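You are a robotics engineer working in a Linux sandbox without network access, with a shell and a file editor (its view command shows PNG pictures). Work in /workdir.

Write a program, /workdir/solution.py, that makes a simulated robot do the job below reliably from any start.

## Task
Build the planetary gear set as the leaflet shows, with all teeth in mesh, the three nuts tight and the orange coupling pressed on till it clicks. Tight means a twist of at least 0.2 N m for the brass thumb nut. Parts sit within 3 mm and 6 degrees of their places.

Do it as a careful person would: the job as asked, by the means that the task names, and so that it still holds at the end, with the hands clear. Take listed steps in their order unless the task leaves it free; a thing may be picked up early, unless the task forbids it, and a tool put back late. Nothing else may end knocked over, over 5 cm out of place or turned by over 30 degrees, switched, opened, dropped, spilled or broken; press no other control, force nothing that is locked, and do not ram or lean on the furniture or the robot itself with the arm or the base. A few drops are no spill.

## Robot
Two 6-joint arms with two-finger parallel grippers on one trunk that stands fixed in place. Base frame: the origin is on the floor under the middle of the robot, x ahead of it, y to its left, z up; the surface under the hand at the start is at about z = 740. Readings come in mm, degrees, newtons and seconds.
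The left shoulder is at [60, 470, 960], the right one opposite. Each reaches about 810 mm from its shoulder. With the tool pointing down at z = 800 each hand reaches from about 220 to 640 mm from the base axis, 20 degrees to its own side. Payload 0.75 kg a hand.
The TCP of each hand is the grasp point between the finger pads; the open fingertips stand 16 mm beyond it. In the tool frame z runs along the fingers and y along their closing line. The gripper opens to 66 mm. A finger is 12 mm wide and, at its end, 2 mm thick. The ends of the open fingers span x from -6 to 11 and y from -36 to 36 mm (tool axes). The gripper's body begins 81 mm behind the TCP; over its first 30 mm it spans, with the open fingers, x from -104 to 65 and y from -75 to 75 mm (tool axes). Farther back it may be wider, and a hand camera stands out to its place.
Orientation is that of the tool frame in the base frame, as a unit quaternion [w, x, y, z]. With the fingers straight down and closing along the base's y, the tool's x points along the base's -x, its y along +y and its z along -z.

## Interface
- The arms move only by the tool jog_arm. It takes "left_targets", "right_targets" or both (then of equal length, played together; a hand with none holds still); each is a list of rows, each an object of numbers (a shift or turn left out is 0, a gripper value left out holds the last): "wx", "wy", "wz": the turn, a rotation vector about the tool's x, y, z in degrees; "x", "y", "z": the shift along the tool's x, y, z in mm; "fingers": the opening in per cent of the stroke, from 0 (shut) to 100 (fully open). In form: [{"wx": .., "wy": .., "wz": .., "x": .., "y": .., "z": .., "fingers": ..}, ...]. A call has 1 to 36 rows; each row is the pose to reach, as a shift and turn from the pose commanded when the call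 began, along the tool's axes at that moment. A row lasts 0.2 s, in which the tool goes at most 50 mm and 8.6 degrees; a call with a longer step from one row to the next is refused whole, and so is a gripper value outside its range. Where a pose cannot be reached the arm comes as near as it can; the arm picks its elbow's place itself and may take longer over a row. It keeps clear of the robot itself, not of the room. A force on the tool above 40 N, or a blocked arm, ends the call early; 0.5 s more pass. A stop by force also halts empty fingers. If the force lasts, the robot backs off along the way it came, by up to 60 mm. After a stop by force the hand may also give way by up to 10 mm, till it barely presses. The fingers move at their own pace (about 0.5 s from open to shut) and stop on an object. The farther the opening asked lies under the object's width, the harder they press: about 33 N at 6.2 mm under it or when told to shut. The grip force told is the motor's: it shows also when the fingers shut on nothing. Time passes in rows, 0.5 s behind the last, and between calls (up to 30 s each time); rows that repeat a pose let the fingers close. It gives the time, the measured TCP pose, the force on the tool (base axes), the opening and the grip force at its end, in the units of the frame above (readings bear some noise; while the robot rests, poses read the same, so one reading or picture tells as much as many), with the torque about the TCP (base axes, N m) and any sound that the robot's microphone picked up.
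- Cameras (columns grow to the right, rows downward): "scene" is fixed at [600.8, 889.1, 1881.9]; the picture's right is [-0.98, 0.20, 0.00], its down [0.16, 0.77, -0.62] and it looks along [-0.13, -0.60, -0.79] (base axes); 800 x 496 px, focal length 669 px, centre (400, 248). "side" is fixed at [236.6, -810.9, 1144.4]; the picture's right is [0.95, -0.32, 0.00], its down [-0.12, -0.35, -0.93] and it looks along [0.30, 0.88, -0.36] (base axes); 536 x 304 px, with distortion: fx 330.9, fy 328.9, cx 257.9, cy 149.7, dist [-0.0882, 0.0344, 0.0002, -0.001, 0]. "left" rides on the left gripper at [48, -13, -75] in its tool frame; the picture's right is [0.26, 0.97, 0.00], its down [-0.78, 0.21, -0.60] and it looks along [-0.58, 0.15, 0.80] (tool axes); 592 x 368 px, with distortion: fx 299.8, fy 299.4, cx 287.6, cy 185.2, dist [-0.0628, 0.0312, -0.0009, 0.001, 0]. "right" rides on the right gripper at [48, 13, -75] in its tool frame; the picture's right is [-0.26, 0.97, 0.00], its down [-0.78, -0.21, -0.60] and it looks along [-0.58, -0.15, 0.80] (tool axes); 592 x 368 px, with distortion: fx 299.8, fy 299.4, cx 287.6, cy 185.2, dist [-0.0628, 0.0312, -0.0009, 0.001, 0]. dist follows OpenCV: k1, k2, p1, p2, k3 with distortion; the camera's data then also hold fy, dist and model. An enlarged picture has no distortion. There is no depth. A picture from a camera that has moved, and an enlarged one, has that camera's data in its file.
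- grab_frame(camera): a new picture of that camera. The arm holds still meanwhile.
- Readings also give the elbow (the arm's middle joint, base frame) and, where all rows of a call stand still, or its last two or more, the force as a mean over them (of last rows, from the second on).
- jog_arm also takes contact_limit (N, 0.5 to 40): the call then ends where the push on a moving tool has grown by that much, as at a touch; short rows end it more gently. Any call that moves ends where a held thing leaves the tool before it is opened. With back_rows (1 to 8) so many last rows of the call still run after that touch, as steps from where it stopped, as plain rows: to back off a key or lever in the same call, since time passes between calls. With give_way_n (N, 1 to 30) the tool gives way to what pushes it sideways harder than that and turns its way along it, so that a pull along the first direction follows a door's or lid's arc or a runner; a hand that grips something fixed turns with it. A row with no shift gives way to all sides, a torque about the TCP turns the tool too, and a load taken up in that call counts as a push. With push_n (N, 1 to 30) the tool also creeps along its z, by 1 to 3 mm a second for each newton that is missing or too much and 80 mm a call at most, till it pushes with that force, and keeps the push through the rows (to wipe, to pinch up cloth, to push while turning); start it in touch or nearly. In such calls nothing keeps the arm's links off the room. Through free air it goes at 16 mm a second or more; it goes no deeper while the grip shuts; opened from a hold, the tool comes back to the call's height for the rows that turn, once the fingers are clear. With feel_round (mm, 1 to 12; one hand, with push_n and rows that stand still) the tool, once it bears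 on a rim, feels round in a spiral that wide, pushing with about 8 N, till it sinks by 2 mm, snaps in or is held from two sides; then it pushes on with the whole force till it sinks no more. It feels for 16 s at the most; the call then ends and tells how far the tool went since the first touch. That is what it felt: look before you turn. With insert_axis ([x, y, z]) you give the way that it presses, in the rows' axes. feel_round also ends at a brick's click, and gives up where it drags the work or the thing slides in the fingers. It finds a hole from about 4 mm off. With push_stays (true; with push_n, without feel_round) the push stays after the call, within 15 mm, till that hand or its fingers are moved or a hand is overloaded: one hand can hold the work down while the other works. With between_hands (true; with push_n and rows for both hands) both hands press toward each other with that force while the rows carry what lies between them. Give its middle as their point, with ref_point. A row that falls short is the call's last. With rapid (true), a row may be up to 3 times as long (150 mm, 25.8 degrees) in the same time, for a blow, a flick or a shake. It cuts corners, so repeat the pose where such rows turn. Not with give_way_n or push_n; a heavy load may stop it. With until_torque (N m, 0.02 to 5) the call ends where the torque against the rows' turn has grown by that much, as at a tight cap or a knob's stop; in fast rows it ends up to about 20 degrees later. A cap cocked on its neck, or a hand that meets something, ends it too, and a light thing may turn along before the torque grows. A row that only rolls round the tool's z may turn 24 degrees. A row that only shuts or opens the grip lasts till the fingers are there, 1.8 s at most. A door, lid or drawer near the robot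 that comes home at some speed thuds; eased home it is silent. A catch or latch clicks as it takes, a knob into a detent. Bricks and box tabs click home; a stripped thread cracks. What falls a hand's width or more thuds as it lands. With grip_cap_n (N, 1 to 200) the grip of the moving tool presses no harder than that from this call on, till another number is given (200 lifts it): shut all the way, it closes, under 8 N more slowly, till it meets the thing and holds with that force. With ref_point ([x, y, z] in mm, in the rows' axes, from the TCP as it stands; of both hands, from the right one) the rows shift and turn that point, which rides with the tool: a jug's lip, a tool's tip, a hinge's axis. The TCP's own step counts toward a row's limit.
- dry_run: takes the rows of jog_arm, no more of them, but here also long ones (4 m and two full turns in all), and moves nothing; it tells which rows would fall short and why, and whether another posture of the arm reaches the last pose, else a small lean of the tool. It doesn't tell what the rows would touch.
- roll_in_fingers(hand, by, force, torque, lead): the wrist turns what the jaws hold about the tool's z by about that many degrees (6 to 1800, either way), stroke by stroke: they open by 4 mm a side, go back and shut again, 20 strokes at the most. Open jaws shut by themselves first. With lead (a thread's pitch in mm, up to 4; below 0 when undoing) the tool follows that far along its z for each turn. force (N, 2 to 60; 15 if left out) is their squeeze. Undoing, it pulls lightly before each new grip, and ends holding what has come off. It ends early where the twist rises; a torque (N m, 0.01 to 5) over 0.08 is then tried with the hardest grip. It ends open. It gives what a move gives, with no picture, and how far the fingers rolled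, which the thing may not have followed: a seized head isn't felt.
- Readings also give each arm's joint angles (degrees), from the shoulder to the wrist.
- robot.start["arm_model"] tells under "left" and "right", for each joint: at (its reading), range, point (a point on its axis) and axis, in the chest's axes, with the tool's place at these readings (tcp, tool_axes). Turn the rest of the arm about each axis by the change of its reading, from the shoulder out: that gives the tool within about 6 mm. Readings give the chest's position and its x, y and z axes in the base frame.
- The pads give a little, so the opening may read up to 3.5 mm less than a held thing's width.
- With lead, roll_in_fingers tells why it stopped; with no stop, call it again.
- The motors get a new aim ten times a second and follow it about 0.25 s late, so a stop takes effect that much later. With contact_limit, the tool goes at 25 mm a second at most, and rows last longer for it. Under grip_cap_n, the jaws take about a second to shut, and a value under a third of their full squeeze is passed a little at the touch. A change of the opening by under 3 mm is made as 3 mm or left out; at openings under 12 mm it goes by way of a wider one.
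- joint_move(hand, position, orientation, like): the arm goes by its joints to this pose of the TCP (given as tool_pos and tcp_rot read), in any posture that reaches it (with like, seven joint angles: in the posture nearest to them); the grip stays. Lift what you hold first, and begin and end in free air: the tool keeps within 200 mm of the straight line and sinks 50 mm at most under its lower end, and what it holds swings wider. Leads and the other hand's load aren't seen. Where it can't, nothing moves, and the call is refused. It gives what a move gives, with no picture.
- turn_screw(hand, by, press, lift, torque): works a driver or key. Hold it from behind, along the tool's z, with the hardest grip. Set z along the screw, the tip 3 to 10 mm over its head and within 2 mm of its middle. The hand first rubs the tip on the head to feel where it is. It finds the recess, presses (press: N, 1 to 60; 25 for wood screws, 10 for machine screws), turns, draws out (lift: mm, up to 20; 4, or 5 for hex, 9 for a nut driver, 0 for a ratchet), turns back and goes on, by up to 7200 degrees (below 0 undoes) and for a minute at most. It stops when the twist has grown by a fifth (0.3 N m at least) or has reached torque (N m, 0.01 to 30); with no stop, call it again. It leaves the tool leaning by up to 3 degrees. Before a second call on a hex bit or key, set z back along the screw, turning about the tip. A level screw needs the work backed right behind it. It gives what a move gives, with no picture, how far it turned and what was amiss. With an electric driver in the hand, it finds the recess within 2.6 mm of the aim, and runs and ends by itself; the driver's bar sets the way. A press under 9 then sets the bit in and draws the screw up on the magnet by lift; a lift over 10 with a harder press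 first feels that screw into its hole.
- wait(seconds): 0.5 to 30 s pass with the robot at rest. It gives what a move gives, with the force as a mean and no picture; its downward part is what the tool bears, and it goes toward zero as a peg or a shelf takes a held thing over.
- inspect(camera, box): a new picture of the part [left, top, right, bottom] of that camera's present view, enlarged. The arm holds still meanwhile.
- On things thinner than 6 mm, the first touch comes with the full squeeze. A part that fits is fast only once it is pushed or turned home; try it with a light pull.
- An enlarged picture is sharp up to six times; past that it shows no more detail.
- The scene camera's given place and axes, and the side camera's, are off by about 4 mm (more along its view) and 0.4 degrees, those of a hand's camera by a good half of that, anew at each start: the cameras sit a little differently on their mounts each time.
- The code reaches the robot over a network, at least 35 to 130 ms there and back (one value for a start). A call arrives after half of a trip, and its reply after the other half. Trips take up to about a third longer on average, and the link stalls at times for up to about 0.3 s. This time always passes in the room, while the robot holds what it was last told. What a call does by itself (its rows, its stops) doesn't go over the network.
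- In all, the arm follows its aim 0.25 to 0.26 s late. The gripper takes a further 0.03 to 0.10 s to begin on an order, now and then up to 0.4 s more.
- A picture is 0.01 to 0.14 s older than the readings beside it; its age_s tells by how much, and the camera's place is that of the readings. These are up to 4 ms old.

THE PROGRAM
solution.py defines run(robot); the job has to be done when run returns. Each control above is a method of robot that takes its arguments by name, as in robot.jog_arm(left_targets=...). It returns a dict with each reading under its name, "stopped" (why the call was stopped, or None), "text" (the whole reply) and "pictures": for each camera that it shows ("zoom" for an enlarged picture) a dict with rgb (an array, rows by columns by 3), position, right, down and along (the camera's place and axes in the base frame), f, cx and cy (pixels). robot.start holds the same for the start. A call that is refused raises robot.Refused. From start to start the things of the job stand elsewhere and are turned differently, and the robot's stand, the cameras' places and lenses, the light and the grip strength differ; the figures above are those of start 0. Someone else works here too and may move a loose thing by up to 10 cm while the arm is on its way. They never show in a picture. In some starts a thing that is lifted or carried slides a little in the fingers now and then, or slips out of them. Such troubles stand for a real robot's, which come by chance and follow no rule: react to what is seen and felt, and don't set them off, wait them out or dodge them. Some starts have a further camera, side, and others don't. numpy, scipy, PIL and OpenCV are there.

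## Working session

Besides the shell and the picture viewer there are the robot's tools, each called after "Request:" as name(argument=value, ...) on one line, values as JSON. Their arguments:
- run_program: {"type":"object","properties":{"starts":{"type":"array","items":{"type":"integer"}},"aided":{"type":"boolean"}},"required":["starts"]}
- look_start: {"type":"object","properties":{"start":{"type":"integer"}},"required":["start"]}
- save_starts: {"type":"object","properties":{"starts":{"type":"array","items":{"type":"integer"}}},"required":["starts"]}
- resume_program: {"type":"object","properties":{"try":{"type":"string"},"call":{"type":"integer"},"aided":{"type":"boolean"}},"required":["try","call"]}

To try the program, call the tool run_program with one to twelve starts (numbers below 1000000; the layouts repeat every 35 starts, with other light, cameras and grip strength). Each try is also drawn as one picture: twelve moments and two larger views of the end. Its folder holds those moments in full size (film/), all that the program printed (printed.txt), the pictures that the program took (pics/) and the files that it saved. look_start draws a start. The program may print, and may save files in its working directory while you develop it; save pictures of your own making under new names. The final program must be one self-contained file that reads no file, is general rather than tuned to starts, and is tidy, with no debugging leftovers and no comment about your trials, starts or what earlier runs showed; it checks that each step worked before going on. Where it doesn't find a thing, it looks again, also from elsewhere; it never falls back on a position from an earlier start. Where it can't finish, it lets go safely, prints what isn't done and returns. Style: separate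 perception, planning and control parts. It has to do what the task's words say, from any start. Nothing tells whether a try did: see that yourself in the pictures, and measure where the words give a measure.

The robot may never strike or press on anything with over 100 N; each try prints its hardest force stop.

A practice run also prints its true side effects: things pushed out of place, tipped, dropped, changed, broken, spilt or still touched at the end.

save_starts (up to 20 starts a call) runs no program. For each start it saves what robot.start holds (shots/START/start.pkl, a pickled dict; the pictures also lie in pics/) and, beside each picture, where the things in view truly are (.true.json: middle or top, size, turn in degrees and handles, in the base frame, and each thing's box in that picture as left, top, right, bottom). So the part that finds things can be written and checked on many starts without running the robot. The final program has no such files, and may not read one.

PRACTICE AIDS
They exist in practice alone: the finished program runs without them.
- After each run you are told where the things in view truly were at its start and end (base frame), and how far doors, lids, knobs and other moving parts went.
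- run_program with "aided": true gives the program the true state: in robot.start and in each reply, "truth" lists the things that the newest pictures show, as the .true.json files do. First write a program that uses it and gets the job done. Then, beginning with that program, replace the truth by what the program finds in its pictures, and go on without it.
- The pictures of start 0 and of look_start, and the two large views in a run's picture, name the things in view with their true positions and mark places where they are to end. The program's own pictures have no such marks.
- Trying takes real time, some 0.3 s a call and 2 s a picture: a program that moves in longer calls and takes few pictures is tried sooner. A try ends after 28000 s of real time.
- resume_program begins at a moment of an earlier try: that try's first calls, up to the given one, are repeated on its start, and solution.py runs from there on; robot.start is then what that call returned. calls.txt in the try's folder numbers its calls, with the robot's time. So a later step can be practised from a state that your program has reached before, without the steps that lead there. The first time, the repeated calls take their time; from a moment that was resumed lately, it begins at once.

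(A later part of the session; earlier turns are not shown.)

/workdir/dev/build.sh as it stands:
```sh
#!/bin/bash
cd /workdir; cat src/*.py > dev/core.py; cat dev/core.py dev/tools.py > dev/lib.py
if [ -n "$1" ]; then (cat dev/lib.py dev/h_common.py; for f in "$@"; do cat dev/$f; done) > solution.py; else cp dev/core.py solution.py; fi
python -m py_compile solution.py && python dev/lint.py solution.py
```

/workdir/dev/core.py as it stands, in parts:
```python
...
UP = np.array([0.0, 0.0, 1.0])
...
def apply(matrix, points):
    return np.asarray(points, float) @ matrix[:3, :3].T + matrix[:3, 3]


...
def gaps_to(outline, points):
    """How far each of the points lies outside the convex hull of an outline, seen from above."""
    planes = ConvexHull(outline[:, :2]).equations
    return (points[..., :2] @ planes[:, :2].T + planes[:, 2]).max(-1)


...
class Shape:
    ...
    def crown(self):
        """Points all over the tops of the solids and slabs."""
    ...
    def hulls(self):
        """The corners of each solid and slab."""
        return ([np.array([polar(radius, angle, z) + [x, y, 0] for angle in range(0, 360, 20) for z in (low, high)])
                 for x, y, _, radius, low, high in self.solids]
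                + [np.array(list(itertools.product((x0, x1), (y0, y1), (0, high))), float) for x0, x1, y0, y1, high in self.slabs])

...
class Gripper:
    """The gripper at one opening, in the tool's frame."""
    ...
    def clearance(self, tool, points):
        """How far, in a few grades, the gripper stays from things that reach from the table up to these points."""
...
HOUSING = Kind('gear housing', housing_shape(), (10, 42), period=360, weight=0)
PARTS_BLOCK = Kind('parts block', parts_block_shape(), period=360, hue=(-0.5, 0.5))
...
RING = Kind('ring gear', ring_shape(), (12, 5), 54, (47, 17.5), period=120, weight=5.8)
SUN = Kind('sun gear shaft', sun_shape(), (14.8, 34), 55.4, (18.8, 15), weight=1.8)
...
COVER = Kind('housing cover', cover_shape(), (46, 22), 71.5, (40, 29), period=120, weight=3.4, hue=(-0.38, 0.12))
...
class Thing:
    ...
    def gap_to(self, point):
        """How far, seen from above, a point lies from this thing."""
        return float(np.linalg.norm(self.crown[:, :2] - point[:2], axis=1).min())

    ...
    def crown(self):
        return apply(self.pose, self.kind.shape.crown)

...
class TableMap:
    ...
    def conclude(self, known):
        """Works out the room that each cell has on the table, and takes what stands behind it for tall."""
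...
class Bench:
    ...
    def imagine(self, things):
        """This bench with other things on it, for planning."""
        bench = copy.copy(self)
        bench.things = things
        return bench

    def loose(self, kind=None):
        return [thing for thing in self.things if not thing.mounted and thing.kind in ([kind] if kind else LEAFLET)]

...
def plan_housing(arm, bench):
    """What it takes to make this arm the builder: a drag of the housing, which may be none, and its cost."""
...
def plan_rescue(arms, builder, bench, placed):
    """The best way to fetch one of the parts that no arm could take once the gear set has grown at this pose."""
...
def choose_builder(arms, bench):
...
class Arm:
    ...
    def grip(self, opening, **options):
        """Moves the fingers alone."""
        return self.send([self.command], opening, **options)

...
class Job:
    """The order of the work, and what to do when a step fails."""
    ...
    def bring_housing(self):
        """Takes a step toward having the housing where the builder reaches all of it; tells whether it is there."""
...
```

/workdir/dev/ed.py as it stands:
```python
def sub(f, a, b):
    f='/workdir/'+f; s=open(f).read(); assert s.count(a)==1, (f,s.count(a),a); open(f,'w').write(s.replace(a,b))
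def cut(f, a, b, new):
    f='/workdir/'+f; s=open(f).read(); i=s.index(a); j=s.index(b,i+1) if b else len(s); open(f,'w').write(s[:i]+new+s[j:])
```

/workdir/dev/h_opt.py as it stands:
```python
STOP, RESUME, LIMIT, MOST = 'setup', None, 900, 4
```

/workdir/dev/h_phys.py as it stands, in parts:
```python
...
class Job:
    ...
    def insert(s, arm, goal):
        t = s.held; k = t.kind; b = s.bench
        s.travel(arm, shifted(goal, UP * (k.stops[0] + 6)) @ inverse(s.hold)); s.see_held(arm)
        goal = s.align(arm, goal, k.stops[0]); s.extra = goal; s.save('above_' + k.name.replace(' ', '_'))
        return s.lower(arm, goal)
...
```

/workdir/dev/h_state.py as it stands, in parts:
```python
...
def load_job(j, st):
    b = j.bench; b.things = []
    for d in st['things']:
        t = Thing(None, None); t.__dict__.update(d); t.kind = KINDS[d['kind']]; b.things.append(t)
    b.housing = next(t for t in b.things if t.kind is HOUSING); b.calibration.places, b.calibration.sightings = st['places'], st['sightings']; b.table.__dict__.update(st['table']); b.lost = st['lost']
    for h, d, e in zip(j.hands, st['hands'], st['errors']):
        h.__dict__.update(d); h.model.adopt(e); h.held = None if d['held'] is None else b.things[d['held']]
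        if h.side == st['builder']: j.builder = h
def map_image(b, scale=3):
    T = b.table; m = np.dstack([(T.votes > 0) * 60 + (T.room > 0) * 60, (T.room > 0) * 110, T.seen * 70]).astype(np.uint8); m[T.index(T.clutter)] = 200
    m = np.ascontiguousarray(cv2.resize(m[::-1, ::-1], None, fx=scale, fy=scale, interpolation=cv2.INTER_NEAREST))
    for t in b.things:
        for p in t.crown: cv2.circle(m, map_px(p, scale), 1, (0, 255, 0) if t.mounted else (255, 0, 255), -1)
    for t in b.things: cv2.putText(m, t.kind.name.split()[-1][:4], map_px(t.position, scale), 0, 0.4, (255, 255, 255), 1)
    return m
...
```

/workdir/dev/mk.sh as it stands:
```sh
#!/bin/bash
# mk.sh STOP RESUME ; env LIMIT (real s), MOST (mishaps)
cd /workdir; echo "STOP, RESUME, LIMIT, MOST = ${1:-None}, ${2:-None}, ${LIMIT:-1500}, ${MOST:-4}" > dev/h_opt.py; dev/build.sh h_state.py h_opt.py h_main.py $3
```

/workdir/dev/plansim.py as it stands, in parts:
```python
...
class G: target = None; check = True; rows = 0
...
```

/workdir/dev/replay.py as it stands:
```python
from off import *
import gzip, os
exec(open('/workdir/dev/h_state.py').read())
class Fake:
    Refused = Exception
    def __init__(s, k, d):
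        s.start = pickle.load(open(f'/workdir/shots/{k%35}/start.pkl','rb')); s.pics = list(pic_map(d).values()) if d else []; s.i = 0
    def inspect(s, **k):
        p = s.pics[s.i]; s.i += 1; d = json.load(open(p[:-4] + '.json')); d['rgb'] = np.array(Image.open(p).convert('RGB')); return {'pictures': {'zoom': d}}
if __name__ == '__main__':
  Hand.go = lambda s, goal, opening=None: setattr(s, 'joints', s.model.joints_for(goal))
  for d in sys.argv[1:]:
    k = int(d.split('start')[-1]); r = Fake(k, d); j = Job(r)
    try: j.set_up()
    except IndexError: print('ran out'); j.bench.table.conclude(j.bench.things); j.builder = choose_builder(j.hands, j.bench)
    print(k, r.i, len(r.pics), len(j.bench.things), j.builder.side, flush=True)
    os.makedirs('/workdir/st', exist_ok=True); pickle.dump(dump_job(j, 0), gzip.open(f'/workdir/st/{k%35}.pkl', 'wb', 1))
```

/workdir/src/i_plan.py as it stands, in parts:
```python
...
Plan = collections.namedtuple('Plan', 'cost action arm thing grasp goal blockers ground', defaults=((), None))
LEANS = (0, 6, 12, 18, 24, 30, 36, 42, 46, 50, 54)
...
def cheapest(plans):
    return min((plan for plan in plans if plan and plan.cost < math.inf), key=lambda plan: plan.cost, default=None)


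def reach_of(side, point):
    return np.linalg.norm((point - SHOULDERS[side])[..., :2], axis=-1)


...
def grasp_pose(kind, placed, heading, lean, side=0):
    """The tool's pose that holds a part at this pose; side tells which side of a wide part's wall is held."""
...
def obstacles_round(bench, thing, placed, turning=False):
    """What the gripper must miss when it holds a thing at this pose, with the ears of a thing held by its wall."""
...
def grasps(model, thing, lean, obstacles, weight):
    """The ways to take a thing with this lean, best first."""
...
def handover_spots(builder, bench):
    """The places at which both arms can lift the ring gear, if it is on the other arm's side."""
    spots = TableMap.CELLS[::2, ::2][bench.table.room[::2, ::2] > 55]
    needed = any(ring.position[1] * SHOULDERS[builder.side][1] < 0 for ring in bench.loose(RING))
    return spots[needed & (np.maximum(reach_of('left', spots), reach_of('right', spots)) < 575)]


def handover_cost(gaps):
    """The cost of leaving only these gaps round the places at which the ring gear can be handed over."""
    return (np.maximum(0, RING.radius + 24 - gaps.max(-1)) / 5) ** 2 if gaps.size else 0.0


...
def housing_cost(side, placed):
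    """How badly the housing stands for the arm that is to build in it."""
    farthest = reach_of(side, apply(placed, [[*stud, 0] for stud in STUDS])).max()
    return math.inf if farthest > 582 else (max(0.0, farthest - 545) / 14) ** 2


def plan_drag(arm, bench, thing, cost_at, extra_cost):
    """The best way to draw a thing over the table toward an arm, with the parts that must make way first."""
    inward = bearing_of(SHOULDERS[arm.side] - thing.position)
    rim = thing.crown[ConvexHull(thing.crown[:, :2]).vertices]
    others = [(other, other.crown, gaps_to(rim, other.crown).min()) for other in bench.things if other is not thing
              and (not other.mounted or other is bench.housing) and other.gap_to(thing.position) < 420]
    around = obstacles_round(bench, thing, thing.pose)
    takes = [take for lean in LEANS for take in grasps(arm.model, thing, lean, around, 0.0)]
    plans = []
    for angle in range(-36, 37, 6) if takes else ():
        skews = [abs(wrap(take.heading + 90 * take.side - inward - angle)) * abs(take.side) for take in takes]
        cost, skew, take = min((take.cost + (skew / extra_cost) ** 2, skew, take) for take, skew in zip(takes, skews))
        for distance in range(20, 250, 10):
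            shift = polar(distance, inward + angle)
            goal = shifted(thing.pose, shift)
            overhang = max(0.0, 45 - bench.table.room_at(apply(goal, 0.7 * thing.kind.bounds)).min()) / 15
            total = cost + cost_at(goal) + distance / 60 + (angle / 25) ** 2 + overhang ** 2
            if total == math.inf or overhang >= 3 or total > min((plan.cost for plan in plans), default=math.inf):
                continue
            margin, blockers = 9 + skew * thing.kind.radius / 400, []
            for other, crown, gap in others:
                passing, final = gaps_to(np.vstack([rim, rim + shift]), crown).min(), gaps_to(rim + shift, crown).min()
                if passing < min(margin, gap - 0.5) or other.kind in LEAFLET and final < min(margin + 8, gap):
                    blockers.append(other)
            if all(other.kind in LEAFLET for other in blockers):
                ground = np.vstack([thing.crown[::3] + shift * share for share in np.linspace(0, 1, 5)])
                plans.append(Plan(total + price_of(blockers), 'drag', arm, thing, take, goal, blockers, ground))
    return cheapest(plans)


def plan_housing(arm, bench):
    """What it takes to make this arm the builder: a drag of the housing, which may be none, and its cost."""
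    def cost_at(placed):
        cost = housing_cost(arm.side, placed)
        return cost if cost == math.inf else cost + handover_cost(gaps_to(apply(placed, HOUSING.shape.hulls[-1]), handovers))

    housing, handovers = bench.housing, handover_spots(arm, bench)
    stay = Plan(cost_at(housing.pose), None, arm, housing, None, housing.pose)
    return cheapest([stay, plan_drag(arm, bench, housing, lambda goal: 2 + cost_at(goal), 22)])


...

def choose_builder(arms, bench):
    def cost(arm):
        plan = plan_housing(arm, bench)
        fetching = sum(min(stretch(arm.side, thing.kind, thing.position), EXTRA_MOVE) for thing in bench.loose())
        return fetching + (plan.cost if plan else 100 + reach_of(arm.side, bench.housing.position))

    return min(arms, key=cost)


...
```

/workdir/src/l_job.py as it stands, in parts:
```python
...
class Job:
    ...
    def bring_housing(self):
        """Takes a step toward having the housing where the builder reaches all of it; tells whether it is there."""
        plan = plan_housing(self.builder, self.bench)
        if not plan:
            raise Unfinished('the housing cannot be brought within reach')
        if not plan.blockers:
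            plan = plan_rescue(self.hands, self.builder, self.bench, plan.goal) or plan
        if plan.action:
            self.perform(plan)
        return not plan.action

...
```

View /workdir/v/t.png

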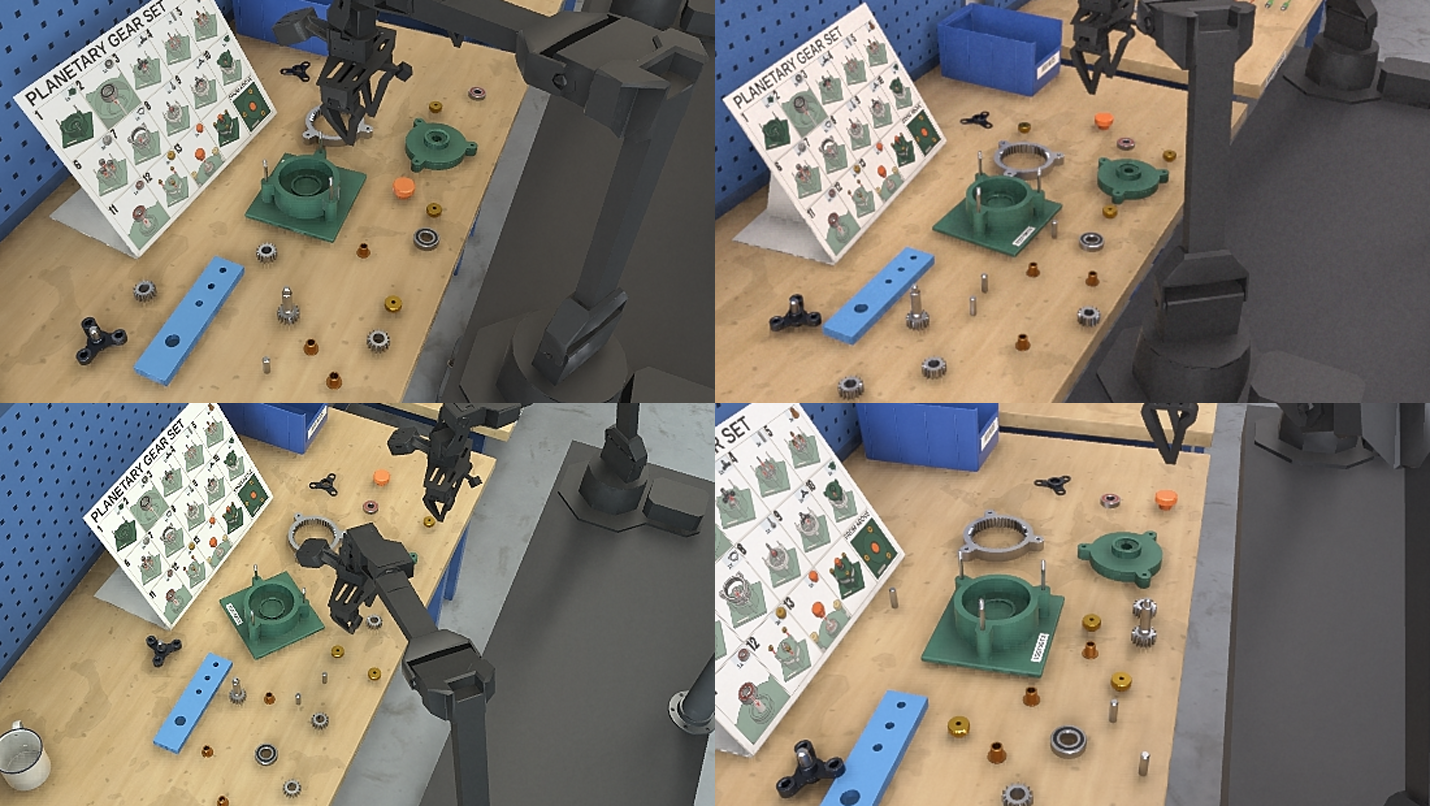

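```bash
cd /workdir/dev; cat > /tmp/q2.py <<'EOF'
import sys; sys.path.insert(0,'/workdir/dev')
from plansim import *
def load(k):
    j = G.job = Job(Fake(k, None)); load_job(j, pickle.load(gzip.open(f'/workdir/st/{k}.pkl'))); j.bench.table.conclude(j.bench.things); j.builder = choose_builder(j.hands, j.bench); return j
j = load(5); b = j.bench
for h in j.hands:
    p = plan_housing(h, b); print(h.side, p and (p.cost, p.action, p.goal[:3,3], [(x.kind.name, x.position) for x in p.blockers]))
j.bring_housing(); print(notes)
p = plan_housing(j.builder, b); print(p.cost, p.action, p.goal[:3,3], [(x.kind.name, x.position) for x in p.blockers])
r = plan_rescue(j.hands, j.builder, b, p.goal); print(r and (r.thing.position, r.goal[:3,3]))
cv2.imwrite('/workdir/v/t.png', map_image(b))
EOF
OMP_NUM_THREADS=1 python /tmp/q2.py
```

```text
left (np.float64(106.08741609365445), 'drag', array([315.42,  90.81, 740.  ]), [('sun gear shaft', array([420.97, 161.73, 739.94])), ('planet gear', array([340.12,  19.17, 740.06])), ('bronze bush', array([358.83,  74.06, 740.1 ])), ('planet pin', array([366.09, 112.69, 740.02])), ('bronze bush', array([272.1 , 128.73, 740.05])), ('orange coupling', array([327.91, -70.2 , 740.13]))])
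right (np.float64(13.576680077437771), 'drag', array([366.57, -77.13, 740.  ]), [('planet gear', array([340.12,  19.17, 740.06])), ('orange coupling', array([327.91, -70.2 , 740.13]))])
['l:carry-gear(531>488 c0.2 l0)']
13.576680077437771 drag [366.57 -77.13 740.  ] [('planet gear', array([270.,  30., 740.])), ('orange coupling', array([327.91, -70.2 , 740.13]))]
(array([327.91, -70.2 , 740.13]), array([ 410., -370.,  740.]))
```

View /workdir/v/t.png

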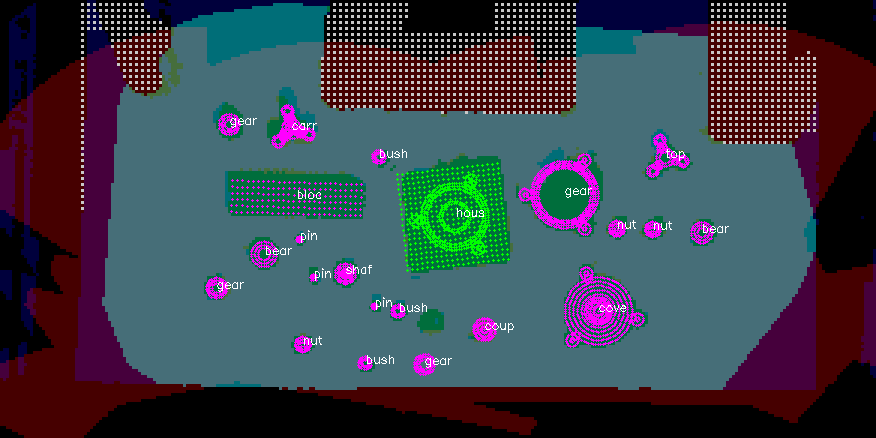

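```bash
cd /workdir; cat > /tmp/e2.py <<'EOF'
import sys; sys.path.insert(0,'/workdir/dev')
from ed import *
sub('src/i_plan.py', "ground = np.vstack([thing.crown[::3] + shift * share for share in np.linspace(0, 1, 5)])",
  "widened = apply(thing.pose, thing.kind.shape.crown[::2] * (1 + margin / 55))\n                ground = np.vstack([widened + shift * share for share in np.linspace(0, 1, 5)])")
cut('src/i_plan.py', "def plan_housing", "def choose_builder", '''def ways_to_take(arms, bench, thing):
    """Poses of the tool that could take a part if the housing and the other parts were out of the way."""
    fixed = bench.imagine([other for other in bench.things if other.kind is PARTS_BLOCK])
    obstacles = obstacles_round(fixed, thing, thing.pose)
    return [grasp_pose(thing.kind, thing.pose, *way[1:]) for lean in LEANS for arm in arms
            for way in grasps(arm.model, thing, lean, obstacles, thing.kind.weight)]


def plan_housing(arms, builder, bench):
    """What it takes to make an arm the builder: a drag of the housing, which may be none, and its cost."""
    def cost_at(placed):
        cost = housing_cost(builder.side, placed)
        if cost < math.inf:
            built = apply(placed, outline)
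            shut_in = sum(all(gripper.clearance(tool, built) < 4 for tool in tools) for gripper, tools in far if tools)
            cost += 15 * shut_in + handover_cost(gaps_to(apply(placed, HOUSING.shape.hulls[-1]), handovers))
        return cost

    housing, handovers = bench.housing, handover_spots(builder, bench)
    outline = np.vstack([kind.shape.crown[::3] + UP * kind.seat for kind in (HOUSING, COVER, SUN)])
    far = [(Gripper(thing.kind.grip[0] + 12), ways_to_take(arms, bench, thing)) for thing in bench.loose() if thing.kind is not RING
           and min(reach_of(arm.side, thing.position) for arm in arms) > 590 and thing.gap_to(housing.position) < 260]
    stay = Plan(cost_at(housing.pose), None, builder, housing, None, housing.pose)
    return cheapest([stay, plan_drag(builder, bench, housing, lambda goal: 2 + cost_at(goal), 22)])


''')
sub('src/i_plan.py', "plan = plan_housing(arm, bench)", "plan = plan_housing(arms, arm, bench)")
sub('src/l_job.py', '''        if not plan.blockers:
            plan = plan_rescue(self.hands, self.builder, self.bench, plan.goal) or plan
''', '')
sub('src/l_job.py', "plan_housing(self.builder, self.bench)", "plan_housing(self.hands, self.builder, self.bench)")
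EOF
python /tmp/e2.py; dev/build.sh; cd dev; (OMP_NUM_THREADS=1 python plansim.py 1 0 > /tmp/ps1.txt 2>&1 &) ; OMP_NUM_THREADS=1 python plansim.py 5 3; sleep 12; cat /tmp/ps1.txt
```

```text
5 right OK 25s 1338 l:carry-gear(531>452 c0.7 l0) r:carry-coup(481>364 c0.8 l0) r:DRAG-hous(640>498 c7.6 l6) l:larg(430 c5.7 l12) l:carr(641 c3.5 l24) l:pin(437 c0.8 l6) l:pin(478 c2.1 l12) l:pin(470 c3.0 l18) l:bush(402 c1.1 l6) l:bush(664 c3.4 l24) l:gear(350 c1.3 l6) l:gear(621 c3.0 l18) r:ring(560 c7.2 l24) l:sun(475 c2.7 l18) r:smal(431 c4.0 l0) l:nut(340 c0.3 l0)
3 right OK 43s 2160 r:carry-cove(403>331 c0.5 l0) l:carry-nut(561>494 c1.2 l0) r:carry-ring(598>485 c14.8 l42) r:DRAG-hous(719>496 c21.4 l36) l:carry-larg(376>600 c8.0 l6) r:larg(584 c4.0 l0) l:carry-carr(654>621 c7.3 l30) l:carry-pin(458>555 c3.0 l0) l:carry-pin(569>555 c3.0 l0) l:carry-pin(730>602 c10.6 l42) l:carry-bush(435>566 c3.4 l0) l:carry-bush(411>566 c3.5 l0) l:carry-gear(461>563 c3.4 l0) l:carry-gear(464>563 c3.5 l0) r:ring(485 c2.7 l0) l:carry-sun(499>551 c3.0 l0) r:carry-smal(627>520 c1.9 l12) !jump2 r:carry-top(726>575 c12.5 l46) !lim0,lim4,jump5 r:smal(520 c4.0 l0) l:carry-nut(465>564 c3.3 l0)
1 left OK 56s 1479 l:carry-gear(361>340 c0.2 l0) l:carry-bush(416>402 c0.6 l0) l:DRAG-hous(521>482 c4.0 l0) l:larg(318 c4.0 l0) l:bush(638 c2.7 l18) r:DRAG-ring(635>499 c19.4 l0) r:carry-cove(472>298 c3.8 l0) r:carry-ring(499>523 c9.9 l12) l:ring(523 c4.2 l0) r:carry-top(409>501 c3.6 l0) r:carry-cove(298>523 c4.5 l0) r:carry-smal(617>501 c8.5 l12) l:smal(555 c4.0 l0) l:carry-nut(675>555 c8.4 l24) r:carry-coup(325>479 c3.0 l0)
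```

```bash
cd /workdir; LIMIT=2400 MOST=4 dev/mk.sh None
```

```text
(no output)
```

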